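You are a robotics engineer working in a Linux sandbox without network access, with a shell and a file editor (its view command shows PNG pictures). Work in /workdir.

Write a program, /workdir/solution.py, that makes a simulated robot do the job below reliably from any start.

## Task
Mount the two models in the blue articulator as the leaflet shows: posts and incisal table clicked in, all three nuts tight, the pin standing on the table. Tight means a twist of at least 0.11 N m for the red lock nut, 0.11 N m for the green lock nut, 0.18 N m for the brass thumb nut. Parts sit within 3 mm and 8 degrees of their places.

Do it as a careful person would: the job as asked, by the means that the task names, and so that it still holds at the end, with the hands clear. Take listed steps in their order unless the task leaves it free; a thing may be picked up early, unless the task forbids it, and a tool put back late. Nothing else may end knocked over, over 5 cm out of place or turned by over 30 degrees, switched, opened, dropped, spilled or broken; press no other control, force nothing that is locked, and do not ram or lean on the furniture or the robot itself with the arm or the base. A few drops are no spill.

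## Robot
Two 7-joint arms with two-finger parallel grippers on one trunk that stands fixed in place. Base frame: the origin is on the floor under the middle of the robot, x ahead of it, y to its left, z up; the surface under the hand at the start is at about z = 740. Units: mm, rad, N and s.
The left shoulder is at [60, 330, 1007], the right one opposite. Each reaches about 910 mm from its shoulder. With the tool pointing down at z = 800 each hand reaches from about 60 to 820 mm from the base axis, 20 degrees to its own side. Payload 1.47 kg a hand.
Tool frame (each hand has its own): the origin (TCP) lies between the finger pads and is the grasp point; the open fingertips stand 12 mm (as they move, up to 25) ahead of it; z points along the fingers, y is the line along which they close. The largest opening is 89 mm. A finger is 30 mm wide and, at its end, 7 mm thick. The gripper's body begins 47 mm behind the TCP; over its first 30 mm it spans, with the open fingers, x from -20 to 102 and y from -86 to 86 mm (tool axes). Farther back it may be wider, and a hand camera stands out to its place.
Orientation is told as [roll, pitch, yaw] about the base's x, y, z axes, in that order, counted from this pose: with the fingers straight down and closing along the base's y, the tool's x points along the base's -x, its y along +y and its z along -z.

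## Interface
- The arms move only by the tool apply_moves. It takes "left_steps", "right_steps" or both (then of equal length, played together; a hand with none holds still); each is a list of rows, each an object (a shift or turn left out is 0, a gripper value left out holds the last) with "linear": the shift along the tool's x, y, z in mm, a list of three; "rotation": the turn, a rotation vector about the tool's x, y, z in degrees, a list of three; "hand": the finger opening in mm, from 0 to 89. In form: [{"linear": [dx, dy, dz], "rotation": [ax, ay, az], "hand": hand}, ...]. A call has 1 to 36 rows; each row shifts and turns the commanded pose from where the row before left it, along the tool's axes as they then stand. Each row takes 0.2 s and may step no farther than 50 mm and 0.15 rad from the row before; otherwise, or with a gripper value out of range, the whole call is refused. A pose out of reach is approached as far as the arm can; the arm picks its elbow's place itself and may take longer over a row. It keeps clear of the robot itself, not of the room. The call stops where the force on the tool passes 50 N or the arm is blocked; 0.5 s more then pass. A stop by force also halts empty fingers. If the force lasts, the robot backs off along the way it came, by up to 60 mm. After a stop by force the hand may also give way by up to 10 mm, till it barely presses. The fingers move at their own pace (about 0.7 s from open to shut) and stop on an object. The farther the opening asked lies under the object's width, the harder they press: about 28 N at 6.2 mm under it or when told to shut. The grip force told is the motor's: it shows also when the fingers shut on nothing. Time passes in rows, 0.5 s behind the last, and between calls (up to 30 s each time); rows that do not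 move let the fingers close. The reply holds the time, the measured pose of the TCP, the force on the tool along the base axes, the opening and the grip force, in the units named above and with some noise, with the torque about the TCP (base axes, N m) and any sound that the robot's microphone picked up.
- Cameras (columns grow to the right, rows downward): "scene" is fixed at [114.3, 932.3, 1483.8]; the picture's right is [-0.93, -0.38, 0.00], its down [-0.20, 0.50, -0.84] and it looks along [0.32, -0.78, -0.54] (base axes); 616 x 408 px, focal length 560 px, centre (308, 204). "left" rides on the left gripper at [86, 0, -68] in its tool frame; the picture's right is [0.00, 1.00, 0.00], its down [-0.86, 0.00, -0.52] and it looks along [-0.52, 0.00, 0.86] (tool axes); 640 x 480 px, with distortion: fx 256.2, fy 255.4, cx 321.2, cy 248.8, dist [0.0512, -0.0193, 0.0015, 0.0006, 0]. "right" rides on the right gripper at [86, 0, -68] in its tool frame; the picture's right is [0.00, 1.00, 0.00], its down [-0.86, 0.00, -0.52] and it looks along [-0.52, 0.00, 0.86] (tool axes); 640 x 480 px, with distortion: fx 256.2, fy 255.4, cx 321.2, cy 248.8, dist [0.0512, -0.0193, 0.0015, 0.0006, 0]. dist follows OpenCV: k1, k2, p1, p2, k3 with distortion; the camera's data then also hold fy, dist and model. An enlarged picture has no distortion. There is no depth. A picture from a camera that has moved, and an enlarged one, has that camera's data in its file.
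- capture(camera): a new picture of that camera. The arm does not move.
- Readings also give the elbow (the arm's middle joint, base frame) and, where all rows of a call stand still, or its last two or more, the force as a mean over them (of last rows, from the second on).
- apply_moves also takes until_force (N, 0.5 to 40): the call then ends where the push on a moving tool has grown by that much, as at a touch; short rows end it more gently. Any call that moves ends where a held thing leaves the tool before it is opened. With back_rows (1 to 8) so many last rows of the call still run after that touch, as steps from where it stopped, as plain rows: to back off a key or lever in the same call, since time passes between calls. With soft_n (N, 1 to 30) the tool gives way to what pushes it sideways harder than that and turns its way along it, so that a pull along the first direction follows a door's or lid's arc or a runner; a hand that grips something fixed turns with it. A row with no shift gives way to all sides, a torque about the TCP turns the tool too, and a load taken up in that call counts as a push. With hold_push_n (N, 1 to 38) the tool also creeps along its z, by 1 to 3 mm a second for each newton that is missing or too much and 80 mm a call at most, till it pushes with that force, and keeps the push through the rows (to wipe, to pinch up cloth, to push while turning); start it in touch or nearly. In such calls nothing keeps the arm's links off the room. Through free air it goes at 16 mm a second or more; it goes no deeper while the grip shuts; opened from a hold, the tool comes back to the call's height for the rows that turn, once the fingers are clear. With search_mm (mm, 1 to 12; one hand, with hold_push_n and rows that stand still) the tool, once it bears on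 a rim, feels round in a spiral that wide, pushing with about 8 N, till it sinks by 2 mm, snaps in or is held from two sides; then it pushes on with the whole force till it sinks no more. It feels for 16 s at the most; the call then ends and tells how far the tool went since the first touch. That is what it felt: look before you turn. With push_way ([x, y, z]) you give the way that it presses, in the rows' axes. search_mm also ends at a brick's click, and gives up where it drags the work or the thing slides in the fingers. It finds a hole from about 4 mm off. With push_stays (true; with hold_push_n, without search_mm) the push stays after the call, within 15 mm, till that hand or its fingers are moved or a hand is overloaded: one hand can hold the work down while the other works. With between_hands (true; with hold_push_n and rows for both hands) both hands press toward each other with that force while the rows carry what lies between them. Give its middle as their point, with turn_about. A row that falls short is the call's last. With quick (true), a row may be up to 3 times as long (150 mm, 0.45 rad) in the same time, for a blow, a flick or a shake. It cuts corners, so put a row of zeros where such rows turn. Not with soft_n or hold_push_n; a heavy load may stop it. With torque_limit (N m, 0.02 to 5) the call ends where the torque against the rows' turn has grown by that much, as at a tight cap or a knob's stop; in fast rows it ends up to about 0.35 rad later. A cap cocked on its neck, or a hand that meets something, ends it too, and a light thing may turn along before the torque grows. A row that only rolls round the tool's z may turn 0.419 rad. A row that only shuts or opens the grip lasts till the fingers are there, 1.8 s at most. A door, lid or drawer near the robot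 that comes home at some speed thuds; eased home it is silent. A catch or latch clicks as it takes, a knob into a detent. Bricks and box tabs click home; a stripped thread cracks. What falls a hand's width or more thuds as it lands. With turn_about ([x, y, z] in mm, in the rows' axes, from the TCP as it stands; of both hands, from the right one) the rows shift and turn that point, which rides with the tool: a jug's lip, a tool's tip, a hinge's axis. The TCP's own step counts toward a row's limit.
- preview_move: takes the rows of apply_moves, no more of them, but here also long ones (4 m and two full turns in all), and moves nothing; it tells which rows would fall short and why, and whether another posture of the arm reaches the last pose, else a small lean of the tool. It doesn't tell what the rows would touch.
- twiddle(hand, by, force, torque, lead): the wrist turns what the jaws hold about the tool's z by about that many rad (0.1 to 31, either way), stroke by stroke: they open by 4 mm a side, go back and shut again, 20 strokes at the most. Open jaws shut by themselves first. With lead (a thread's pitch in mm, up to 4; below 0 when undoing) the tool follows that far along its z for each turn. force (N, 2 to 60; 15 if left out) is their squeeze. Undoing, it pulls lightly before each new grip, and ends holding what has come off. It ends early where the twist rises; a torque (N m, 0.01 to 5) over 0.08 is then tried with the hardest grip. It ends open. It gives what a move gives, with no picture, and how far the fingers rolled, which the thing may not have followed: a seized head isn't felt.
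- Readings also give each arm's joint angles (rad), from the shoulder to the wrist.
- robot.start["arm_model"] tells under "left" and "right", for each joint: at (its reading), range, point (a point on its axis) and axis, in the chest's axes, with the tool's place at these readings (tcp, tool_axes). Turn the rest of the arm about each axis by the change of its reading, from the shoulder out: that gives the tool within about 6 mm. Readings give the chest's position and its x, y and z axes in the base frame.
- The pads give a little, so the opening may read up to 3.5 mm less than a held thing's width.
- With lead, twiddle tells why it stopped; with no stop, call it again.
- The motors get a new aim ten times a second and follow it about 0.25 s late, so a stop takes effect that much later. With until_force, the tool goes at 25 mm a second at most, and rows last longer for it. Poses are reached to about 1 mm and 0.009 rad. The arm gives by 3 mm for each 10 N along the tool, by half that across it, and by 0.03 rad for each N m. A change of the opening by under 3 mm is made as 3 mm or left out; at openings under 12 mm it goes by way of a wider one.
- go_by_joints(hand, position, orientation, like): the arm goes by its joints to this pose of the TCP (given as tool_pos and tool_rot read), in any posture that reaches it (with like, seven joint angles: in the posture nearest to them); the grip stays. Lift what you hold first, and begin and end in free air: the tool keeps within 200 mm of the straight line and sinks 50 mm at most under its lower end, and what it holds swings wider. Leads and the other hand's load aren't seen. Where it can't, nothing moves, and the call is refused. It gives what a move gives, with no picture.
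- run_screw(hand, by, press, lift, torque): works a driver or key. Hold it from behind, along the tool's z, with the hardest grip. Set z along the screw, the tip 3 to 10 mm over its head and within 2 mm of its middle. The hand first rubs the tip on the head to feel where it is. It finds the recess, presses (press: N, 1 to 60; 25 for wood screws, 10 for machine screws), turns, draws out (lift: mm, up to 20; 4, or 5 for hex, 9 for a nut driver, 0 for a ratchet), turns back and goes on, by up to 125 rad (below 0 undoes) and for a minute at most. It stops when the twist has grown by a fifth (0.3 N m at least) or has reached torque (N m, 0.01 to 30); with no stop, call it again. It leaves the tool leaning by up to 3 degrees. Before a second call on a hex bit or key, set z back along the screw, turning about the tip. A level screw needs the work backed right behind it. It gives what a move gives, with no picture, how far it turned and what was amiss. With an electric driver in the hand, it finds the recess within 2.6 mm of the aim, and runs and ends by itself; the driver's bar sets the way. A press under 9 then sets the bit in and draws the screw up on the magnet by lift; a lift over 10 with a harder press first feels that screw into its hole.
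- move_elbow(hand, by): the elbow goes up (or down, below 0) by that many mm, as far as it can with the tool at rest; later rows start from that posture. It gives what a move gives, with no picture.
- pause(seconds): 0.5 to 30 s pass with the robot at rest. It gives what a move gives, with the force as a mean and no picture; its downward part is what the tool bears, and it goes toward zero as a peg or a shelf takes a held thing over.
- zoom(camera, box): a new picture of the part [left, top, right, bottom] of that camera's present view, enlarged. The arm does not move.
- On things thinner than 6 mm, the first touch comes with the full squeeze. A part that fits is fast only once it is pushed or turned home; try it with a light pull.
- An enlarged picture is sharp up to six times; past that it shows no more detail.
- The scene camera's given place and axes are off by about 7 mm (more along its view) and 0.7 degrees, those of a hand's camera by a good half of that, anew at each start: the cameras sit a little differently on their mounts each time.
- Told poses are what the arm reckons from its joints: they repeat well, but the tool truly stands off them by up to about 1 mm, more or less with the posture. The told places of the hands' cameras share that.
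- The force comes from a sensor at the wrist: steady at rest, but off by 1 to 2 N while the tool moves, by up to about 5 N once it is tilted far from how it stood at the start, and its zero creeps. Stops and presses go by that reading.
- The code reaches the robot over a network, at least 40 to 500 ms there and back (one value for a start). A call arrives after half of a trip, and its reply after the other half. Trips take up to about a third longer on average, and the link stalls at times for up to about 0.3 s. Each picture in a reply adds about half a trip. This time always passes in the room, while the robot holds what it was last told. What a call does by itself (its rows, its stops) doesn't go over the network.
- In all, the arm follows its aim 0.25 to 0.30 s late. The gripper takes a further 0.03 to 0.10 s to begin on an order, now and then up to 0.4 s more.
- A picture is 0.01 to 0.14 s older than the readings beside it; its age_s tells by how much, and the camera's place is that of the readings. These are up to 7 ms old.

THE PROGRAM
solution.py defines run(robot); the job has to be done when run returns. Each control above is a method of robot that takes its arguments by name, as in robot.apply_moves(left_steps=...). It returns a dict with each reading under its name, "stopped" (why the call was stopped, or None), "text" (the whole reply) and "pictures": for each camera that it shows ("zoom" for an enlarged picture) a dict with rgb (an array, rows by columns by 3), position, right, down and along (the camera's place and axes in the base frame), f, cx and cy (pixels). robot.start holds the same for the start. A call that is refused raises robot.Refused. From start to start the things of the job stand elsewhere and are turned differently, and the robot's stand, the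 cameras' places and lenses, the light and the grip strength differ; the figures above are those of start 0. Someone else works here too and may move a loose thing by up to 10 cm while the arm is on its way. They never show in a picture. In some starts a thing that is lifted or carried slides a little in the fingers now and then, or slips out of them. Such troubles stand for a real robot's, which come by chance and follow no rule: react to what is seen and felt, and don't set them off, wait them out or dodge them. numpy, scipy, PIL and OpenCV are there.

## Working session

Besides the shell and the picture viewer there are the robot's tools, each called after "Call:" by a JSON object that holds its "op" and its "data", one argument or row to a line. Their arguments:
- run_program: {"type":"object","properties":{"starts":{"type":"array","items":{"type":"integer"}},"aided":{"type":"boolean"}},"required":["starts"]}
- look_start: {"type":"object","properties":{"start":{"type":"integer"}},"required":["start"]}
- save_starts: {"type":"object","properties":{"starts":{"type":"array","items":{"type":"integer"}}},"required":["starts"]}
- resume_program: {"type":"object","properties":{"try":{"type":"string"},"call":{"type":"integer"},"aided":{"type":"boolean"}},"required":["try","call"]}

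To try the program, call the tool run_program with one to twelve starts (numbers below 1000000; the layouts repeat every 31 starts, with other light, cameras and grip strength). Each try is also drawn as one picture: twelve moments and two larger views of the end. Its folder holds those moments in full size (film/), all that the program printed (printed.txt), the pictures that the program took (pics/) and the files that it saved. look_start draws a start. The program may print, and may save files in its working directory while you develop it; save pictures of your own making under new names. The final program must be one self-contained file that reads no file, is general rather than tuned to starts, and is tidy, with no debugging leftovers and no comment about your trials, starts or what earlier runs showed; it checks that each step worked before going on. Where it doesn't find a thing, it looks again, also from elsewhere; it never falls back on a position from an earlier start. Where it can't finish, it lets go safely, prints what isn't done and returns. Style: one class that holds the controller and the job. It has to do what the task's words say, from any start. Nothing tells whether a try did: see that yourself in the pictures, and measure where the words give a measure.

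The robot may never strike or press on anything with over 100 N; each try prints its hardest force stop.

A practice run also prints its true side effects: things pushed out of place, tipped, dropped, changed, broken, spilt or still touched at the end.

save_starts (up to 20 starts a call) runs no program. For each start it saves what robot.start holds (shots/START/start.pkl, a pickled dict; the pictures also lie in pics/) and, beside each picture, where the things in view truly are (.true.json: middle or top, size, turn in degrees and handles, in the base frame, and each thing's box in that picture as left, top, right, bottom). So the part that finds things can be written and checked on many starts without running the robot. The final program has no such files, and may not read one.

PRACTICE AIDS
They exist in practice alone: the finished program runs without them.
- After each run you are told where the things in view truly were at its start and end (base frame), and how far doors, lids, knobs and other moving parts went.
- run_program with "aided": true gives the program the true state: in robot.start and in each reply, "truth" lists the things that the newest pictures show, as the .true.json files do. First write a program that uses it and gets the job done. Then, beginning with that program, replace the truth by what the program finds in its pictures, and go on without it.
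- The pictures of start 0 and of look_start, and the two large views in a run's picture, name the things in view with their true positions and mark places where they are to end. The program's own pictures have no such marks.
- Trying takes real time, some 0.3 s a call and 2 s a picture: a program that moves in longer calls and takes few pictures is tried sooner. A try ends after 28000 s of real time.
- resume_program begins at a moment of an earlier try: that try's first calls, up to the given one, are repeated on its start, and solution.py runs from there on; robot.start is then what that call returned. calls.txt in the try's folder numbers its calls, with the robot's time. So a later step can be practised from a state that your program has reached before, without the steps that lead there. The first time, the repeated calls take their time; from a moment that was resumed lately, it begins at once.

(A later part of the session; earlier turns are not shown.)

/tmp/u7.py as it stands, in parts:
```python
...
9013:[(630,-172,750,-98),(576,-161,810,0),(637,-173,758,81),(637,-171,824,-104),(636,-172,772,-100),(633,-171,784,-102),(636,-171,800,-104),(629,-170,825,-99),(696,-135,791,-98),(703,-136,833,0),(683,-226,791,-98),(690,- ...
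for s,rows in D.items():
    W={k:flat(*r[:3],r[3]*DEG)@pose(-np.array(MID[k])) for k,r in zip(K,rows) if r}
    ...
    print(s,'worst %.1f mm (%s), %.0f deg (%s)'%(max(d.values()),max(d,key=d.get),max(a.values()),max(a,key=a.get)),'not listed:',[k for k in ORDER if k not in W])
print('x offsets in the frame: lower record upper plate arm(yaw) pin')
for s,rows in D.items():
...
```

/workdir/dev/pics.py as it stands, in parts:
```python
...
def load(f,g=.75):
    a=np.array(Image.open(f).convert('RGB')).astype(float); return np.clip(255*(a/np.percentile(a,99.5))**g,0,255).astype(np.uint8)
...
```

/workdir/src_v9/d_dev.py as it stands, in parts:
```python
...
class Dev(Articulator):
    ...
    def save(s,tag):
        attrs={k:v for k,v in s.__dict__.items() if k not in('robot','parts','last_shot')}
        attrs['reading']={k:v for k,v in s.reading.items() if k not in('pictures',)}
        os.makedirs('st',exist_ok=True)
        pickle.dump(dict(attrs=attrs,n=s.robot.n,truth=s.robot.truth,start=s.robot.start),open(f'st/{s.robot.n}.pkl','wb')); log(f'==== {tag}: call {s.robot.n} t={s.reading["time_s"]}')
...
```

Call:
{"op": "run_program", "data": {
  "starts": [20012,20013,20014,20015,20016,20017,20018,20019,20020,20021,20022,20023],
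  "aided": false
}}

```text
start 20012: the program ran to its end; ended at 1703 s after 695 calls; force stops 0; side effects: none; picture: runs/057_start20012/film.png
truly, at the start (base frame, mm): articulator frame middle [564.0, 6.0, 750.0], turned -94.0 degrees; incisal pin middle [668.0, 170.0, 789.0], turned -76.0 degrees; black mounting plate middle [546.0, 213.0, 746.0], turned 55.0 degrees; white mounting plate middle [785.0, 290.0, 755.0], turned -34.0 degrees; yellow lower model middle [361.0, 231.0, 752.0], turned -63.0 degrees; purple bite record middle [397.0, 24.0, 744.0], turned 167.0 degrees; green upper model middle [374.0, -62.0, 754.0], turned -5.0 degrees; upper arm middle [648.0, -174.0, 748.0], turned -11.0 degrees; red post middle [659.0, 216.0, 793.0], turned -76.0 degrees; red lock nut middle [473.0, 224.0, 747.0], turned 136.0 degrees; green post middle [647.0, 266.0, 793.0], turned -76.0 degrees; green lock nut middle [548.0, -203.0, 747.0], turned -4.0 degrees; incisal table middle [450.0, -87.0, 747.0], turned 57.0 degrees; brass thumb nut middle [455.0, -238.0, 747.0], turned -27.0 degrees; small steel ring middle [499.0, 395.0, 767.0], turned -90.0 degrees; yellow silicone ring middle [584.0, 395.0, 767.0], turned -90.0 degrees
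truly, at the end (base frame, mm): articulator frame middle [529.0, 12.0, 750.0], turned -87.0 degrees; incisal pin middle [473.0, 8.0, 810.0], turned 3.0 degrees; black mounting plate middle [536.0, 11.0, 758.0], turned -87.0 degrees; white mounting plate middle [535.0, 11.0, 824.0], turned -92.0 degrees; yellow lower model middle [535.0, 11.0, 772.0], turned -88.0 degrees; purple bite record middle [532.0, 11.0, 784.0], turned -90.0 degrees; green upper model middle [535.0, 11.0, 800.0], turned -92.0 degrees; upper arm middle [527.0, 11.0, 825.0], turned -87.0 degrees; red post middle [586.0, 61.0, 791.0], turned -87.0 degrees; red lock nut middle [593.0, 61.0, 833.0], turned 141.0 degrees; green post middle [591.0, -31.0, 791.0], turned -87.0 degrees; green lock nut middle [599.0, -31.0, 833.0], turned -61.0 degrees; incisal table middle [474.0, 8.0, 760.0], turned 93.0 degrees; brass thumb nut middle [535.0, 11.0, 832.0], turned -8.0 degrees; large steel ring middle [499.0, 475.0, 767.0], turned -90.0 degrees; left incisor segment middle [519.0, -436.0, 765.0], turned -90.0 degrees
All parts are mounted.

start 20013: the program ran to its end; ended at 1368 s after 566 calls; force stops 0; side effects: none; picture: runs/057_start20013/film.png
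truly, at the start (base frame, mm): articulator frame middle [483.0, -54.0, 750.0], turned 168.0 degrees; incisal pin middle [739.0, 68.0, 789.0], turned -97.0 degrees; black mounting plate middle [683.0, -192.0, 746.0], turned 42.0 degrees; white mounting plate middle [463.0, 162.0, 755.0], turned -152.0 degrees; yellow lower model middle [607.0, 187.0, 752.0], turned -38.0 degrees; purple bite record middle [385.0, -370.0, 744.0], turned 73.0 degrees; green upper model middle [673.0, -75.0, 754.0], turned -175.0 degrees; upper arm middle [611.0, -314.0, 748.0], turned 85.0 degrees; red post middle [747.0, 114.0, 793.0], turned -97.0 degrees; red lock nut middle [543.0, -194.0, 747.0], turned 54.0 degrees; green post middle [754.0, 166.0, 793.0], turned -97.0 degrees; green lock nut middle [731.0, -289.0, 747.0], turned 178.0 degrees; incisal table middle [476.0, -187.0, 747.0], turned -58.0 degrees; brass thumb nut middle [606.0, -109.0, 747.0], turned -79.0 degrees; small steel ring middle [549.0, 295.0, 767.0], turned -90.0 degrees; yellow silicone ring middle [634.0, 295.0, 767.0], turned -90.0 degrees
truly, at the end (base frame, mm): articulator frame middle [483.0, -54.0, 750.0], turned 168.0 degrees; incisal pin middle [494.0, 1.0, 810.0], turned -162.0 degrees; black mounting plate middle [481.0, -60.0, 758.0], turned 167.0 degrees; white mounting plate middle [482.0, -60.0, 824.0], turned 164.0 degrees; yellow lower model middle [482.0, -59.0, 772.0], turned 166.0 degrees; green upper model middle [482.0, -59.0, 800.0], turned 162.0 degrees; upper arm middle [484.0, -52.0, 825.0], turned 168.0 degrees; red post middle [516.0, -122.0, 791.0], turned 168.0 degrees; red lock nut middle [514.0, -129.0, 833.0], turned 133.0 degrees; green post middle [426.0, -103.0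, 791.0], turned 168.0 degrees; green lock nut middle [424.0, -110.0, 833.0], turned 111.0 degrees; incisal table middle [494.0, 0.0, 760.0], turned 78.0 degrees; brass thumb nut middle [482.0, -60.0, 832.0], turned -12.0 degrees; left incisor segment middle [570.0, -536.0, 765.0], turned -90.0 degrees; bridge die middle [569.0, -502.0, 763.0], turned -90.0 degrees; three-tooth segment middle [570.0, -468.0, 765.0], turned -90.0 degrees
All parts are mounted.

start 20014: the program ran to its end; ended at 1443 s after 593 calls; force stops 0; side effects: none; picture: runs/057_start20014/film.png
truly, at the start (base frame, mm): articulator frame middle [621.0, -56.0, 750.0], turned -105.0 degrees; incisal pin middle [749.0, 112.0, 789.0], turned -78.0 degrees; black mounting plate middle [561.0, 94.0, 746.0], turned 29.0 degrees; white mounting plate middle [437.0, 161.0, 755.0], turned -83.0 degrees; yellow lower model middle [588.0, 196.0, 752.0], turned -27.0 degrees; purple bite record middle [435.0, -206.0, 744.0], turned 113.0 degrees; green upper model middle [460.0, 25.0, 754.0], turned 173.0 degrees; upper arm middle [693.0, -287.0, 748.0], turned -94.0 degrees; red post middle [742.0, 158.0, 793.0], turned -78.0 degrees; red lock nut middle [651.0, 119.0, 747.0], turned -159.0 degrees; green post middle [732.0, 209.0, 793.0], turned -78.0 degrees; green lock nut middle [357.0, -219.0, 747.0], turned 32.0 degrees; incisal table middle [778.0, -14.0, 747.0], turned -28.0 degrees; brass thumb nut middle [715.0, -175.0, 747.0], turned -69.0 degrees; small steel ring middle [549.0, 295.0, 767.0], turned -90.0 degrees; large steel ring middle [549.0, 375.0, 767.0], turned -90.0 degrees
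truly, at the end (base frame, mm): articulator frame middle [605.0, -65.0, 750.0], turned -106.0 degrees; incisal pin middle [552.0, -51.0, 810.0], turned -76.0 degrees; black mounting plate middle [611.0, -68.0, 758.0], turned 73.0 degrees; white mounting plate middle [611.0, -68.0, 824.0], turned 69.0 degrees; yellow lower model middle [610.0, -68.0, 772.0], turned -108.0 degrees; purple bite record middle [607.0, -67.0, 784.0], turned -109.0 degrees; green upper model middle [610.0, -68.0, 800.0], turned -111.0 degrees; upper arm middle [603.0, -66.0, 825.0], turned -106.0 degrees; red post middle [674.0, -38.0, 791.0], turned -106.0 degrees; red lock nut middle [681.0, -40.0, 833.0], turned 29.0 degrees; green post middle [649.0, -126.0, 791.0], turned -106.0 degrees; green lock nut middle [656.0, -128.0, 833.0], turned -45.0 degrees; incisal table middle [551.0, -51.0, 760.0], turned -106.0 degrees; brass thumb nut middle [611.0, -68.0, 832.0], turned -96.0 degrees; left incisor segment middle [570.0, -536.0, 765.0], turned -90.0 degrees; bridge die middle [569.0, -502.0, 763.0], turned -90.0 degrees
All parts are mounted.

start 20015: the program ran to its end; ended at 1356 s after 538 calls; force stops 0; side effects: none; picture: runs/057_start20015/film.png
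truly, at the start (base frame, mm): articulator frame middle [572.0, -67.0, 750.0], turned -84.0 degrees; incisal pin middle [712.0, 98.0, 789.0], turned -79.0 degrees; black mounting plate middle [535.0, 230.0, 746.0], turned -87.0 degrees; white mounting plate middle [326.0, 25.0, 755.0], turned -37.0 degrees; yellow lower model middle [548.0, 115.0, 752.0], turned 82.0 degrees; purple bite record middle [396.0, -114.0, 744.0], turned -27.0 degrees; green upper model middle [474.0, -302.0, 754.0], turned -27.0 degrees; upper arm middle [659.0, -267.0, 748.0], turned 150.0 degrees; red post middle [706.0, 144.0, 793.0], turned -79.0 degrees; red lock nut middle [650.0, 39.0, 747.0], turned 81.0 degrees; green post middle [695.0, 195.0, 793.0], turned -79.0 degrees; green lock nut middle [660.0, -404.0, 747.0], turned 5.0 degrees; incisal table middle [453.0, -40.0, 747.0], turned 57.0 degrees; brass thumb nut middle [711.0, -68.0, 747.0], turned -82.0 degrees; premolar die middle [519.0, -434.0, 763.0], turned -90.0 degrees; small steel ring middle [499.0, 295.0, 767.0], turned -90.0 degrees
truly, at the end (base frame, mm): articulator frame middle [572.0, -65.0, 750.0], turned -84.0 degrees; incisal pin middle [517.0, -71.0, 810.0], turned 6.0 degrees; black mounting plate middle [579.0, -65.0, 758.0], turned -85.0 degrees; white mounting plate middle [579.0, -66.0, 824.0], turned -90.0 degrees; yellow lower model middle [578.0, -66.0, 772.0], turned -86.0 degrees; purple bite record middle [575.0, -66.0, 784.0], turned -87.0 degrees; green upper model middle [578.0, -66.0, 800.0], turned -89.0 degrees; upper arm middle [570.0, -66.0, 825.0], turned -85.0 degrees; red post middle [627.0, -14.0, 791.0], turned -83.0 degrees; red lock nut middle [634.0, -13.0, 833.0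], turned 117.0 degrees; green post middle [636.0, -106.0, 791.0], turned -84.0 degrees; green lock nut middle [643.0, -105.0, 833.0], turned 69.0 degrees; incisal table middle [517.0, -71.0, 760.0], turned 5.0 degrees; left incisor segment middle [520.0, -536.0, 765.0], turned -90.0 degrees; bridge die middle [519.0, -502.0, 763.0], turned -90.0 degrees; three-tooth segment middle [520.0, -468.0, 765.0], turned -90.0 degrees
All parts are mounted.

start 20016: the program ran to its end; ended at 1501 s after 588 calls; force stops 0; side effects: none; picture: runs/057_start20016/film.png
truly, at the start (base frame, mm): articulator frame middle [569.0, -23.0, 750.0], turned -80.0 degrees; incisal pin middle [668.0, 118.0, 789.0], turned -111.0 degrees; black mounting plate middle [386.0, 228.0, 746.0], turned -78.0 degrees; white mounting plate middle [565.0, 234.0, 755.0], turned -176.0 degrees; yellow lower model middle [359.0, -83.0, 752.0], turned 90.0 degrees; purple bite record middle [404.0, -214.0, 744.0], turned -80.0 degrees; green upper model middle [710.0, -73.0, 754.0], turned -115.0 degrees; upper arm middle [554.0, -195.0, 748.0], turned -81.0 degrees; red post middle [688.0, 161.0, 793.0], turned -111.0 degrees; red lock nut middle [528.0, 102.0, 747.0], turned -124.0 degrees; green post middle [707.0, 209.0, 793.0], turned -111.0 degrees; green lock nut middle [367.0, 4.0, 747.0], turned -37.0 degrees; incisal table middle [506.0, 196.0, 747.0], turned 79.0 degrees; brass thumb nut middle [453.0, -315.0, 747.0], turned -144.0 degrees; small steel ring middle [499.0, 345.0, 767.0], turned -90.0 degrees; yellow silicone ring middle [584.0, 345.0, 767.0], turned -90.0 degrees
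truly, at the end (base frame, mm): articulator frame middle [569.0, -23.0, 750.0], turned -80.0 degrees; incisal pin middle [514.0, -33.0, 810.0], turned -20.0 degrees; black mounting plate middle [576.0, -22.0, 758.0], turned -81.0 degrees; white mounting plate middle [576.0, -23.0, 824.0], turned 94.0 degrees; yellow lower model middle [575.0, -23.0, 772.0], turned -82.0 degrees; purple bite record middle [572.0, -24.0, 784.0], turned -83.0 degrees; green upper model middle [575.0, -24.0, 800.0], turned -85.0 degrees; upper arm middle [567.0, -24.0, 825.0], turned -81.0 degrees; red post middle [620.0, 32.0, 791.0], turned -80.0 degrees; red lock nut middle [627.0, 33.0, 833.0], turned 157.0 degrees; green post middle [636.0, -59.0, 791.0], turned -80.0 degrees; green lock nut middle [643.0, -57.0, 833.0], turned -117.0 degrees; incisal table middle [515.0, -33.0, 760.0], turned 100.0 degrees; brass thumb nut middle [576.0, -23.0, 832.0], turned -172.0 degrees; left incisor segment middle [520.0, -486.0, 765.0], turned -90.0 degrees; bridge die middle [519.0, -452.0, 763.0], turned -90.0 degrees
All parts are mounted.

start 20017: the program ran to its end; ended at 1584 s after 600 calls; force stops 0; side effects: none; picture: runs/057_start20017/film.png
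truly, at the start (base frame, mm): articulator frame middle [586.0, -41.0, 750.0], turned -91.0 degrees; incisal pin middle [744.0, 97.0, 789.0], turned -77.0 degrees; black mounting plate middle [639.0, 118.0, 746.0], turned 9.0 degrees; white mounting plate middle [493.0, 97.0, 755.0], turned -42.0 degrees; yellow lower model middle [744.0, -9.0, 752.0], turned -50.0 degrees; purple bite record middle [374.0, -177.0, 744.0], turned 93.0 degrees; green upper model middle [473.0, -190.0, 754.0], turned 138.0 degrees; upper arm middle [665.0, -282.0, 748.0], turned -89.0 degrees; red post middle [736.0, 143.0, 793.0], turned -77.0 degrees; red lock nut middle [655.0, -164.0, 747.0], turned -92.0 degrees; green post middle [724.0, 194.0, 793.0], turned -77.0 degrees; green lock nut middle [705.0, -168.0, 747.0], turned -150.0 degrees; incisal table middle [638.0, -383.0, 747.0], turned -4.0 degrees; brass thumb nut middle [764.0, -203.0, 747.0], turned -92.0 degrees; premolar die middle [569.0, -434.0, 763.0], turned -90.0 degrees; three-tooth segment middle [570.0, -468.0, 765.0], turned -90.0 degrees
truly, at the end (base frame, mm): articulator frame middle [586.0, -40.0, 750.0], turned -93.0 degrees; incisal pin middle [531.0, -38.0, 810.0], turned -63.0 degrees; black mounting plate middle [593.0, -41.0, 758.0], turned 87.0 degrees; white mounting plate middle [592.0, -41.0, 824.0], turned -98.0 degrees; yellow lower model middle [591.0, -41.0, 772.0], turned -94.0 degrees; purple bite record middle [588.0, -41.0, 784.0], turned -96.0 degrees; green upper model middle [592.0, -41.0, 800.0], turned -98.0 degrees; upper arm middle [584.0, -40.0, 825.0], turned -93.0 degrees; red post middle [648.0, 3.0, 791.0], turned -93.0 degrees; red lock nut middle [655.0, 3.0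, 833.0], turned -61.0 degrees; green post middle [644.0, -89.0, 791.0], turned -93.0 degrees; green lock nut middle [651.0, -89.0, 833.0], turned 152.0 degrees; incisal table middle [531.0, -38.0, 760.0], turned -2.0 degrees; left incisor segment middle [570.0, -536.0, 765.0], turned -90.0 degrees; bridge die middle [569.0, -502.0, 763.0], turned -90.0 degrees; three-tooth segment middle [570.0, -468.0, 765.0], turned -90.0 degrees
All parts are mounted.

start 20018: the program ran to its end; ended at 1672 s after 673 calls; force stops 0; side effects: none; picture: runs/057_start20018/film.png
truly, at the start (base frame, mm): articulator frame middle [629.0, -172.0, 750.0], turned -97.0 degrees; incisal pin middle [761.0, -18.0, 789.0], turned -89.0 degrees; black mounting plate middle [425.0, -118.0, 746.0], turned 128.0 degrees; white mounting plate middle [734.0, 172.0, 755.0], turned 13.0 degrees; yellow lower model middle [603.0, 139.0, 752.0], turned 60.0 degrees; purple bite record middle [495.0, -428.0, 744.0], turned -10.0 degrees; green upper model middle [602.0, 41.0, 754.0], turned 179.0 degrees; upper arm middle [720.0, -356.0, 748.0], turned 175.0 degrees; red post middle [763.0, 29.0, 793.0], turned -89.0 degrees; red lock nut middle [500.0, -80.0, 747.0], turned 163.0 degrees; green post middle [762.0, 81.0, 793.0], turned -89.0 degrees; green lock nut middle [756.0, -168.0, 747.0], turned -72.0 degrees; incisal table middle [458.0, -231.0, 747.0], turned -164.0 degrees; brass thumb nut middle [587.0, -299.0, 747.0], turned 61.0 degrees; premolar die middle [569.0, -484.0, 763.0], turned -90.0 degrees; three-tooth segment middle [570.0, -518.0, 765.0], turned -90.0 degrees
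truly, at the end (base frame, mm): articulator frame middle [629.0, -172.0, 750.0], turned -99.0 degrees; incisal pin middle [573.0, -164.0, 810.0], turned -68.0 degrees; black mounting plate middle [636.0, -174.0, 758.0], turned -100.0 degrees; white mounting plate middle [635.0, -174.0, 824.0], turned 77.0 degrees; yellow lower model middle [634.0, -174.0, 772.0], turned -101.0 degrees; purple bite record middle [631.0, -173.0, 784.0], turned -102.0 degrees; green upper model middle [634.0, -173.0, 800.0], turned -104.0 degrees; upper arm middle [626.0, -172.0, 825.0], turned -99.0 degrees; red post middle [695.0, -136.0, 791.0], turned -99.0 degrees; red lock nut middle [702.0, -137.0, 833.0], turned 65.0 degrees; green post middle [681.0, -227.0, 791.0], turned -99.0 degrees; incisal table middle [574.0, -164.0, 760.0], turned 82.0 degrees; brass thumb nut middle [635.0, -174.0, 832.0], turned 44.0 degrees; three-tooth segment middle [570.0, -518.0, 765.0], turned -90.0 degrees; bridge die middle [569.0, -552.0, 763.0], turned -90.0 degrees; left incisor segment middle [570.0, -586.0, 765.0], turned -90.0 degrees
All parts are mounted.

start 20019: the program ran to its end; ended at 1332 s after 530 calls; force stops 0; side effects: none; picture: runs/057_start20019/film.png
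truly, at the start (base frame, mm): articulator frame middle [538.0, -4.0, 750.0], turned -99.0 degrees; incisal pin middle [690.0, 106.0, 789.0], turned -97.0 degrees; black mounting plate middle [701.0, -104.0, 746.0], turned -38.0 degrees; white mounting plate middle [343.0, 59.0, 755.0], turned -24.0 degrees; yellow lower model middle [352.0, -26.0, 752.0], turned 97.0 degrees; purple bite record middle [426.0, -206.0, 744.0], turned -143.0 degrees; green upper model middle [569.0, 150.0, 754.0], turned -35.0 degrees; upper arm middle [601.0, -240.0, 748.0], turned -79.0 degrees; red post middle [698.0, 152.0, 793.0], turned -97.0 degrees; red lock nut middle [411.0, 126.0, 747.0], turned -56.0 degrees; green post middle [704.0, 204.0, 793.0], turned -97.0 degrees; green lock nut middle [441.0, -332.0, 747.0], turned -60.0 degrees; incisal table middle [554.0, -134.0, 747.0], turned -154.0 degrees; brass thumb nut middle [474.0, 101.0, 747.0], turned 73.0 degrees; small steel ring middle [499.0, 345.0, 767.0], turned -90.0 degrees; yellow silicone ring middle [584.0, 345.0, 767.0], turned -90.0 degrees
truly, at the end (base frame, mm): articulator frame middle [539.0, -3.0, 750.0], turned -101.0 degrees; incisal pin middle [485.0, 5.0, 810.0], turned -41.0 degrees; black mounting plate middle [546.0, -5.0, 758.0], turned -102.0 degrees; white mounting plate middle [546.0, -6.0, 824.0], turned -105.0 degrees; yellow lower model middle [544.0, -5.0, 772.0], turned -102.0 degrees; purple bite record middle [541.0, -4.0, 784.0], turned -104.0 degrees; green upper model middle [544.0, -5.0, 800.0], turned -105.0 degrees; upper arm middle [537.0, -4.0, 825.0], turned -101.0 degrees; red post middle [606.0, 31.0, 791.0], turned -101.0 degrees; red lock nut middle [613.0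, 29.0, 833.0], turned 52.0 degrees; green post middle [589.0, -60.0, 791.0], turned -101.0 degrees; green lock nut middle [596.0, -61.0, 833.0], turned 19.0 degrees; incisal table middle [485.0, 7.0, 760.0], turned 80.0 degrees; brass thumb nut middle [546.0, -6.0, 832.0], turned 115.0 degrees; left incisor segment middle [519.0, -486.0, 765.0], turned -90.0 degrees; bridge die middle [519.0, -452.0, 763.0], turned -90.0 degrees
All parts are mounted.

start 20020: the program ran to its end; ended at 1488 s after 582 calls; force stops 0; side effects: none; picture: runs/057_start20020/film.png
truly, at the start (base frame, mm): articulator frame middle [487.0, -94.0, 750.0], turned 93.0 degrees; incisal pin middle [713.0, -31.0, 789.0], turned -71.0 degrees; black mounting plate middle [590.0, 130.0, 746.0], turned 167.0 degrees; white mounting plate middle [501.0, 57.0, 755.0], turned 173.0 degrees; yellow lower model middle [616.0, -138.0, 752.0], turned 63.0 degrees; purple bite record middle [447.0, -277.0, 744.0], turned -94.0 degrees; green upper model middle [861.0, 157.0, 754.0], turned -160.0 degrees; upper arm middle [573.0, -277.0, 748.0], turned -114.0 degrees; red post middle [700.0, 14.0, 793.0], turned -71.0 degrees; red lock nut middle [699.0, -151.0, 747.0], turned -5.0 degrees; green post middle [683.0, 63.0, 793.0], turned -71.0 degrees; green lock nut middle [472.0, -425.0, 747.0], turned 95.0 degrees; incisal table middle [615.0, 2.0, 747.0], turned -139.0 degrees; brass thumb nut middle [347.0, -185.0, 747.0], turned 48.0 degrees; small steel ring middle [499.0, 245.0, 767.0], turned -90.0 degrees; large steel ring middle [499.0, 325.0, 767.0], turned -90.0 degrees
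truly, at the end (base frame, mm): articulator frame middle [486.0, -95.0, 750.0], turned 92.0 degrees; incisal pin middle [541.0, -93.0, 810.0], turned -117.0 degrees; black mounting plate middle [480.0, -95.0, 758.0], turned -88.0 degrees; white mounting plate middle [479.0, -96.0, 824.0], turned 88.0 degrees; yellow lower model middle [481.0, -95.0, 772.0], turned 92.0 degrees; purple bite record middle [484.0, -96.0, 784.0], turned 91.0 degrees; green upper model middle [481.0, -96.0, 800.0], turned 88.0 degrees; upper arm middle [488.0, -96.0, 825.0], turned 92.0 degrees; red post middle [429.0, -143.0, 791.0], turned 92.0 degrees; red lock nut middle [422.0, -143.0, 833.0], turned 177.0 degrees; green post middle [425.0, -51.0, 791.0], turned 92.0 degrees; green lock nut middle [418.0, -51.0, 833.0], turned -82.0 degrees; incisal table middle [542.0, -92.0, 760.0], turned 2.0 degrees; brass thumb nut middle [479.0, -96.0, 832.0], turned 69.0 degrees; three-tooth segment middle [520.0, -518.0, 765.0], turned -90.0 degrees; bridge die middle [519.0, -552.0, 763.0], turned -90.0 degrees
All parts are mounted.

start 20021: the program ran to its end; ended at 1567 s after 606 calls; force stops 0; side effects: none; picture: runs/057_start20021/film.png
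truly, at the start (base frame, mm): articulator frame middle [621.0, -3.0, 750.0], turned -84.0 degrees; incisal pin middle [661.0, 129.0, 789.0], turned -111.0 degrees; black mounting plate middle [765.0, 43.0, 746.0], turned -17.0 degrees; white mounting plate middle [550.0, 149.0, 755.0], turned -174.0 degrees; yellow lower model middle [458.0, 194.0, 752.0], turned 126.0 degrees; purple bite record middle [432.0, -178.0, 744.0], turned -167.0 degrees; green upper model middle [426.0, -58.0, 754.0], turned -12.0 degrees; upper arm middle [621.0, -228.0, 748.0], turned 94.0 degrees; red post middle [681.0, 171.0, 793.0], turned -111.0 degrees; red lock nut middle [699.0, -133.0, 747.0], turned -79.0 degrees; green post middle [699.0, 220.0, 793.0], turned -111.0 degrees; green lock nut middle [688.0, -347.0, 747.0], turned 135.0 degrees; incisal table middle [557.0, -131.0, 747.0], turned -176.0 degrees; brass thumb nut middle [376.0, -308.0, 747.0], turned 46.0 degrees; premolar die middle [569.0, -384.0, 763.0], turned -90.0 degrees; small steel ring middle [549.0, 345.0, 767.0], turned -90.0 degrees
truly, at the end (base frame, mm): articulator frame middle [611.0, -2.0, 750.0], turned -86.0 degrees; incisal pin middle [555.0, -7.0, 810.0], turned -56.0 degrees; black mounting plate middle [617.0, -2.0, 758.0], turned 93.0 degrees; white mounting plate middle [617.0, -3.0, 824.0], turned -91.0 degrees; yellow lower model middle [616.0, -2.0, 772.0], turned -87.0 degrees; purple bite record middle [613.0, -3.0, 784.0], turned -89.0 degrees; green upper model middle [616.0, -3.0, 800.0], turned -90.0 degrees; upper arm middle [609.0, -3.0, 825.0], turned -86.0 degrees; red post middle [667.0, 48.0, 791.0], turned -86.0 degrees; red lock nut middle [674.0, 48.0, 833.0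], turned -101.0 degrees; green post middle [674.0, -44.0, 791.0], turned -86.0 degrees; green lock nut middle [681.0, -43.0, 833.0], turned -11.0 degrees; incisal table middle [556.0, -6.0, 760.0], turned -175.0 degrees; brass thumb nut middle [617.0, -3.0, 832.0], turned -51.0 degrees; left incisor segment middle [570.0, -486.0, 765.0], turned -90.0 degrees; bridge die middle [569.0, -452.0, 763.0], turned -90.0 degrees
All parts are mounted.

start 20022: the program ran to its end; ended at 1540 s after 615 calls; force stops 0; side effects: none; picture: runs/057_start20022/film.png
truly, at the start (base frame, mm): articulator frame middle [563.0, -44.0, 750.0], turned -90.0 degrees; incisal pin middle [684.0, 127.0, 789.0], turned -88.0 degrees; black mounting plate middle [688.0, 7.0, 746.0], turned -32.0 degrees; white mounting plate middle [330.0, 94.0, 755.0], turned -81.0 degrees; yellow lower model middle [578.0, 252.0, 752.0], turned 146.0 degrees; purple bite record middle [530.0, -193.0, 744.0], turned 106.0 degrees; green upper model middle [545.0, 136.0, 754.0], turned -179.0 degrees; upper arm middle [679.0, -255.0, 748.0], turned -63.0 degrees; red post middle [686.0, 173.0, 793.0], turned -88.0 degrees; red lock nut middle [691.0, -87.0, 747.0], turned 16.0 degrees; green post middle [684.0, 225.0, 793.0], turned -88.0 degrees; green lock nut middle [644.0, -142.0, 747.0], turned -63.0 degrees; incisal table middle [472.0, 81.0, 747.0], turned 133.0 degrees; brass thumb nut middle [440.0, -69.0, 747.0], turned -90.0 degrees; premolar die middle [519.0, -384.0, 763.0], turned -90.0 degrees; small steel ring middle [499.0, 345.0, 767.0], turned -90.0 degrees
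truly, at the end (base frame, mm): articulator frame middle [563.0, -43.0, 750.0], turned -90.0 degrees; incisal pin middle [507.0, -43.0, 810.0], turned -79.0 degrees; black mounting plate middle [570.0, -43.0, 758.0], turned -91.0 degrees; white mounting plate middle [569.0, -44.0, 824.0], turned -95.0 degrees; yellow lower model middle [569.0, -43.0, 772.0], turned -91.0 degrees; purple bite record middle [566.0, -43.0, 784.0], turned -93.0 degrees; green upper model middle [568.0, -43.0, 800.0], turned -95.0 degrees; upper arm middle [561.0, -43.0, 825.0], turned -90.0 degrees; red post middle [623.0, 2.0, 791.0], turned -90.0 degrees; red lock nut middle [630.0, 2.0, 833.0], turned -39.0 degrees; green post middle [623.0, -90.0, 791.0], turned -92.0 degrees; green lock nut middle [630.0, -90.0, 833.0], turned -93.0 degrees; incisal table middle [508.0, -43.0, 760.0], turned 180.0 degrees; brass thumb nut middle [569.0, -44.0, 832.0], turned -11.0 degrees; left incisor segment middle [519.0, -486.0, 765.0], turned -90.0 degrees; bridge die middle [519.0, -452.0, 763.0], turned -90.0 degrees
All parts are mounted.

start 20023: the program ran to its end; ended at 1543 s after 592 calls; force stops 0; side effects: none; picture: runs/057_start20023/film.png
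truly, at the start (base frame, mm): articulator frame middle [533.0, -123.0, 750.0], turned -78.0 degrees; incisal pin middle [684.0, -52.0, 789.0], turned -81.0 degrees; black mounting plate middle [364.0, -167.0, 746.0], turned 155.0 degrees; white mounting plate middle [540.0, 10.0, 755.0], turned 7.0 degrees; yellow lower model middle [445.0, 8.0, 752.0], turned -61.0 degrees; purple bite record middle [604.0, -282.0, 744.0], turned 151.0 degrees; green upper model middle [436.0, -283.0, 754.0], turned 113.0 degrees; upper arm middle [652.0, -415.0, 748.0], turned -117.0 degrees; red post middle [680.0, -6.0, 793.0], turned -81.0 degrees; red lock nut middle [492.0, -395.0, 747.0], turned -89.0 degrees; green post middle [671.0, 46.0, 793.0], turned -81.0 degrees; green lock nut middle [696.0, -306.0, 747.0], turned 176.0 degrees; incisal table middle [666.0, -197.0, 747.0], turned -144.0 degrees; brass thumb nut middle [444.0, -442.0, 747.0], turned 174.0 degrees; small steel ring middle [499.0, 195.0, 767.0], turned -90.0 degrees; yellow silicone ring middle [584.0, 195.0, 767.0], turned -90.0 degrees
truly, at the end (base frame, mm): articulator frame middle [534.0, -123.0, 750.0], turned -77.0 degrees; incisal pin middle [480.0, -136.0, 810.0], turned 1.0 degrees; black mounting plate middle [540.0, -122.0, 758.0], turned 102.0 degrees; white mounting plate middle [540.0, -123.0, 824.0], turned -83.0 degrees; yellow lower model middle [539.0, -123.0, 772.0], turned -79.0 degrees; purple bite record middle [536.0, -123.0, 784.0], turned -81.0 degrees; green upper model middle [539.0, -123.0, 800.0], turned -82.0 degrees; upper arm middle [532.0, -124.0, 825.0], turned -78.0 degrees; red post middle [582.0, -66.0, 791.0], turned -77.0 degrees; red lock nut middle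 [589.0, -64.0, 833.0], turned 163.0 degrees; green post middle [602.0, -155.0, 791.0], turned -77.0 degrees; green lock nut middle [609.0, -154.0, 833.0], turned -112.0 degrees; incisal table middle [480.0, -136.0, 760.0], turned -168.0 degrees; premolar die middle [519.0, -534.0, 763.0], turned -90.0 degrees; three-tooth segment middle [520.0, -568.0, 765.0], turned -90.0 degrees; bridge die middle [519.0, -602.0, 763.0], turned -90.0 degrees
All parts are mounted.
```

```bash
cd /workdir; python3 - <<'E'
s=open('/tmp/u7.py').read()
D='''D={20012:[(529,12,750,-87),(473,8,810,0),(536,11,758,-87),(535,11,824,-92),(535,11,772,-88),(532,11,784,-90),(535,11,800,-92),(527,11,825,-87),(586,61,791,-87),(593,61,833,0),(591,-31,791,-87),(599,-31,833,0),(474,8,760,93),(535,11,832,0)],
20013:[(483,-54,750,168),(494,1,810,0),(481,-60,758,167),(482,-60,824,164),(482,-59,772,166),N,(482,-59,800,162),(484,-52,825,168),(516,-122,791,168),(514,-129,833,0),(426,-103,791,168),(424,-110,833,0),(494,0,760,78),(482,-60,832,0)],
20014:[(605,-65,750,-106),(552,-51,810,0),(611,-68,758,73),(611,-68,824,69),(610,-68,772,-108),(607,-67,784,-109),(610,-68,800,-111),(603,-66,825,-106),(674,-38,791,-106),(681,-40,833,0),(649,-126,791,-106),(656,-128,833,0),(551,-51,760,-106),(611,-68,832,0)],
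20015:[(572,-65,750,-84),(517,-71,810,0),(579,-65,758,-85),(579,-66,824,-90),(578,-66,772,-86),(575,-66,784,-87),(578,-66,800,-89),(570,-66,825,-85),(627,-14,791,-83),(634,-13,833,0),(636,-106,791,-84),(643,-105,833,0),(517,-71,760,5),N],
20016:[(569,-23,750,-80),(514,-33,810,0),(576,-22,758,-81),(576,-23,824,94),(575,-23,772,-82),(572,-24,784,-83),(575,-24,800,-85),(567,-24,825,-81),(620,32,791,-80),(627,33,833,0),(636,-59,791,-80),(643,-57,833,0),(515,-33,760,100),(576,-23,832,0)],
20017:[(586,-40,750,-93),(531,-38,810,0),(593,-41,758,87),(592,-41,824,-98),(591,-41,772,-94),(588,-41,784,-96),(592,-41,800,-98),(584,-40,825,-93),(648,3,791,-93),(655,3,833,0),(644,-89,791,-93),(651,-89,833,0),(531,-38,760,-2),N],
20018:[(629,-172,750,-99),(573,-164,810,0),(636,-174,758,-100),(635,-174,824,77),(634,-174,772,-101),(631,-173,784,-102),(634,-173,800,-104),(626,-172,825,-99),(695,-136,791,-99),(702,-137,833,0),(681,-227,791,-99),N,(574,-164,760,82),(635,-174,832,0)],
20019:[(539,-3,750,-101),(485,5,810,0),(546,-5,758,-102),(546,-6,824,-105),(544,-5,772,-102),(541,-4,784,-104),(544,-5,800,-105),(537,-4,825,-101),(606,31,791,-101),(613,29,833,0),(589,-60,791,-101),(596,-61,833,0),(485,7,760,80),(546,-6,832,0)],
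20020:[(486,-95,750,92),(541,-93,810,0),(480,-95,758,-88),(479,-96,824,88),(481,-95,772,92),(484,-96,784,91),(481,-96,800,88),(488,-96,825,92),(429,-143,791,92),(422,-143,833,0),(425,-51,791,92),(418,-51,833,0),(542,-92,760,2),(479,-96,832,0)],
20021:[(611,-2,750,-86),(555,-7,810,0),(617,-2,758,93),(617,-3,824,-91),(616,-2,772,-87),(613,-3,784,-89),(616,-3,800,-90),(609,-3,825,-86),(667,48,791,-86),(674,48,833,0),(674,-44,791,-86),(681,-43,833,0),(556,-6,760,-175),(617,-3,832,0)],
20022:[(563,-43,750,-90),(507,-43,810,0),(570,-43,758,-91),(569,-44,824,-95),(569,-43,772,-91),(566,-43,784,-93),(568,-43,800,-95),(561,-43,825,-90),(623,2,791,-90),(630,2,833,0),(623,-90,791,-92),(630,-90,833,0),(508,-43,760,180),(569,-44,832,0)],
20023:[(534,-123,750,-77),(480,-136,810,0),(540,-122,758,102),(540,-123,824,-83),(539,-123,772,-79),(536,-123,784,-81),(539,-123,800,-82),(532,-124,825,-78),(582,-66,791,-77),(589,-64,833,0),(602,-155,791,-77),(609,-154,833,0),(480,-136,760,-168),N]}
'''
open('/tmp/u9.py','w').write(s[:s.index('\nD={')+1]+D+s[s.index('for s,rows in D.items()'):s.index("print('x offsets")])
E
python3 /tmp/u9.py; ls runs/057_start20012/pics | head -6; python3 - <<'E'
import glob,json
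import numpy as np
from PIL import Image, ImageDraw
def zooms(s): return sorted(glob.glob(f'/workdir/runs/057_start{s}/pics/*zoom*.png'),key=lambda f:int(f.split('/')[-1].split('_')[0]))
for s in range(20012,20024):
    fs=zooms(s); ts=[l.split() for l in open(f'/workdir/runs/057_start{s}/calls.txt') if 'zoom' in l]
    w=[]
    for k,f in enumerate(fs):
        try: j=json.load(open(f[:-4]+'.json'))
        except Exception as e: continue
        if j.get('f',j.get('fx',999))<262 and float(ts[k][1])>135: w.append((k,round(float(ts[k][1]))))
    print(s,len(fs),len(ts),w)
W=Image.new('RGB',(3*426,2*320))
for i,(s,k) in enumerate([(20013,-10),(20015,-2),(20017,-2),(20018,-2),(20023,-2),(20012,-2)]):
    f=zooms(s)[k]; im=np.array(Image.open(f).convert('RGB').resize((426,320))).astype(float); im=Image.fromarray(np.clip(255*(im/np.percentile(im,99))**.75,0,255).astype(np.uint8))
    ImageDraw.Draw(im).text((4,4),f[18:],fill=(255,255,0)); W.paste(im,(426*(i%3),320*(i//3)))
W.save('/tmp/m.png')
E
```

```text
20012 worst 1.7 mm (brass nut), 5 deg (white plate) not listed: []
20013 worst 1.2 mm (incisal table), 6 deg (upper model) not listed: ['bite record']
20014 worst 1.8 mm (upper arm), 5 deg (upper model) not listed: []
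20015 worst 1.9 mm (upper model), 6 deg (white plate) not listed: ['brass nut']
20016 worst 2.3 mm (upper model), 6 deg (white plate) not listed: []
20017 worst 1.4 mm (incisal table), 5 deg (white plate) not listed: ['brass nut']
20018 worst 1.5 mm (upper arm), 5 deg (upper model) not listed: ['green nut']
20019 worst 2.7 mm (pin), 4 deg (upper model) not listed: []
20020 worst 1.6 mm (incisal table), 4 deg (upper model) not listed: []
20021 worst 1.8 mm (brass nut), 5 deg (white plate) not listed: []
20022 worst 1.5 mm (brass nut), 5 deg (upper model) not listed: []
20023 worst 1.6 mm (upper model), 6 deg (white plate) not listed: ['brass nut']
000_left.json
000_left.png
000_right.json
000_right.png
000_scene.json
000_scene.png
20012 150 150 [(68, 488), (69, 491), (70, 495), (71, 499), (72, 503)]
20013 122 122 []
20014 128 128 []
20015 119 119 []
20016 137 137 [(41, 156), (60, 350), (61, 355), (62, 358), (63, 362), (64, 366)]
20017 124 124 [(37, 150), (41, 159)]
20018 146 146 [(36, 136), (39, 143), (100, 798), (101, 802), (102, 805), (103, 809), (104, 814)]
20019 117 117 []
20020 130 130 [(115, 1193)]
20021 130 130 [(50, 237)]
20022 146 146 [(57, 290), (65, 362), (66, 365), (67, 368), (68, 372), (69, 376), (76, 454), (77, 457), (78, 461), (79, 464), (80, 468)]
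20023 138 138 [(40, 137), (95, 678), (96, 681), (97, 685), (98, 689), (99, 694)]
```

View /tmp/m.png

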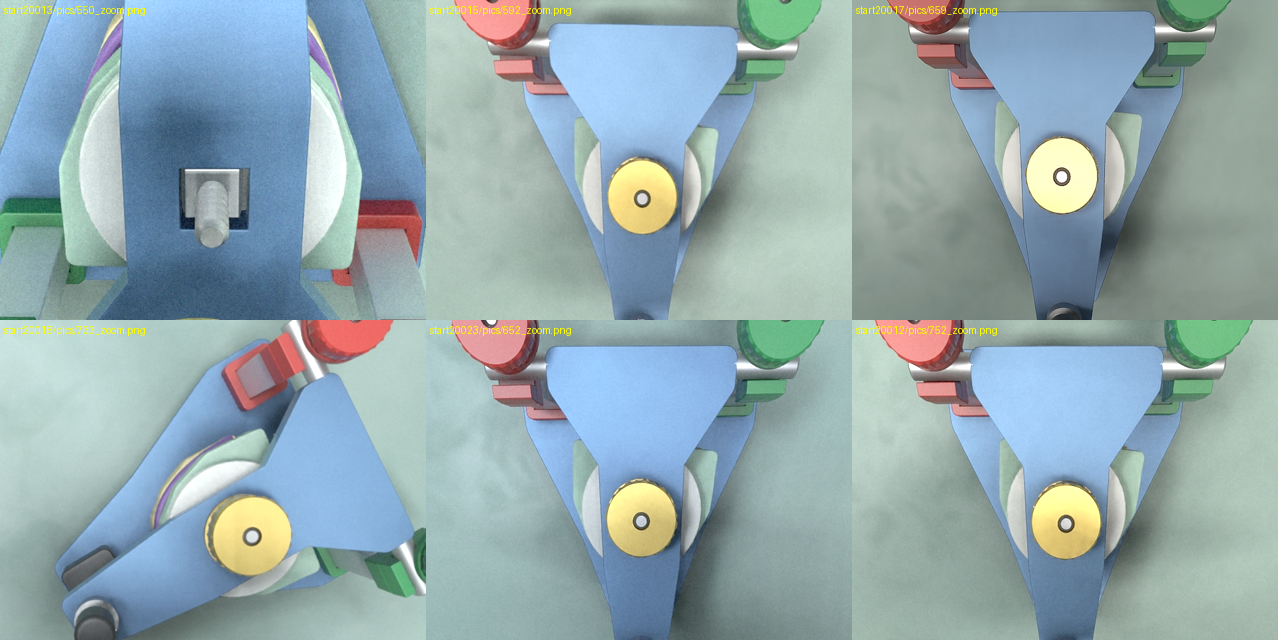

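```bash
cd /workdir && cat > /tmp/mz.py <<'E'
import glob,json,sys
import numpy as np
from PIL import Image, ImageDraw
run=sys.argv[1]; items=[tuple(map(int,a.split(':'))) for a in sys.argv[2:]]
def zooms(s): return sorted(glob.glob(f'/workdir/runs/{run}_start{s}/pics/*zoom*.png'),key=lambda f:int(f.split('/')[-1].split('_')[0]))
W=Image.new('RGB',(5*300,225*((len(items)+4)//5)))
for i,(s,k) in enumerate(items):
    ts=[l.split() for l in open(f'/workdir/runs/{run}_start{s}/calls.txt') if 'zoom' in l]
    f=zooms(s)[k]; im=np.array(Image.open(f).convert('RGB').resize((300,225))).astype(float); im=Image.fromarray(np.clip(255*(im/np.percentile(im,99))**.75,0,255).astype(np.uint8))
    ImageDraw.Draw(im).text((4,4),f'{s} k{k} #{ts[k][0]} {ts[k][1]}s',fill=(255,0,0)); W.paste(im,(300*(i%5),225*(i//5)))
W.save('/tmp/m.png')
E
python3 /tmp/mz.py 057 20012:64 20012:65 20012:66 20012:67 20012:73 20016:57 20016:58 20016:59 20016:65 20016:66 20018:97 20018:98 20018:99 20018:105 20018:106 20022:63 20022:64 20022:70 20022:75 20022:81 20023:92 20023:93 20023:94 20023:100 20023:101 20019:-5 20019:-4 20019:-3 20019:-2 20019:-1
```

```text
(no output)
```

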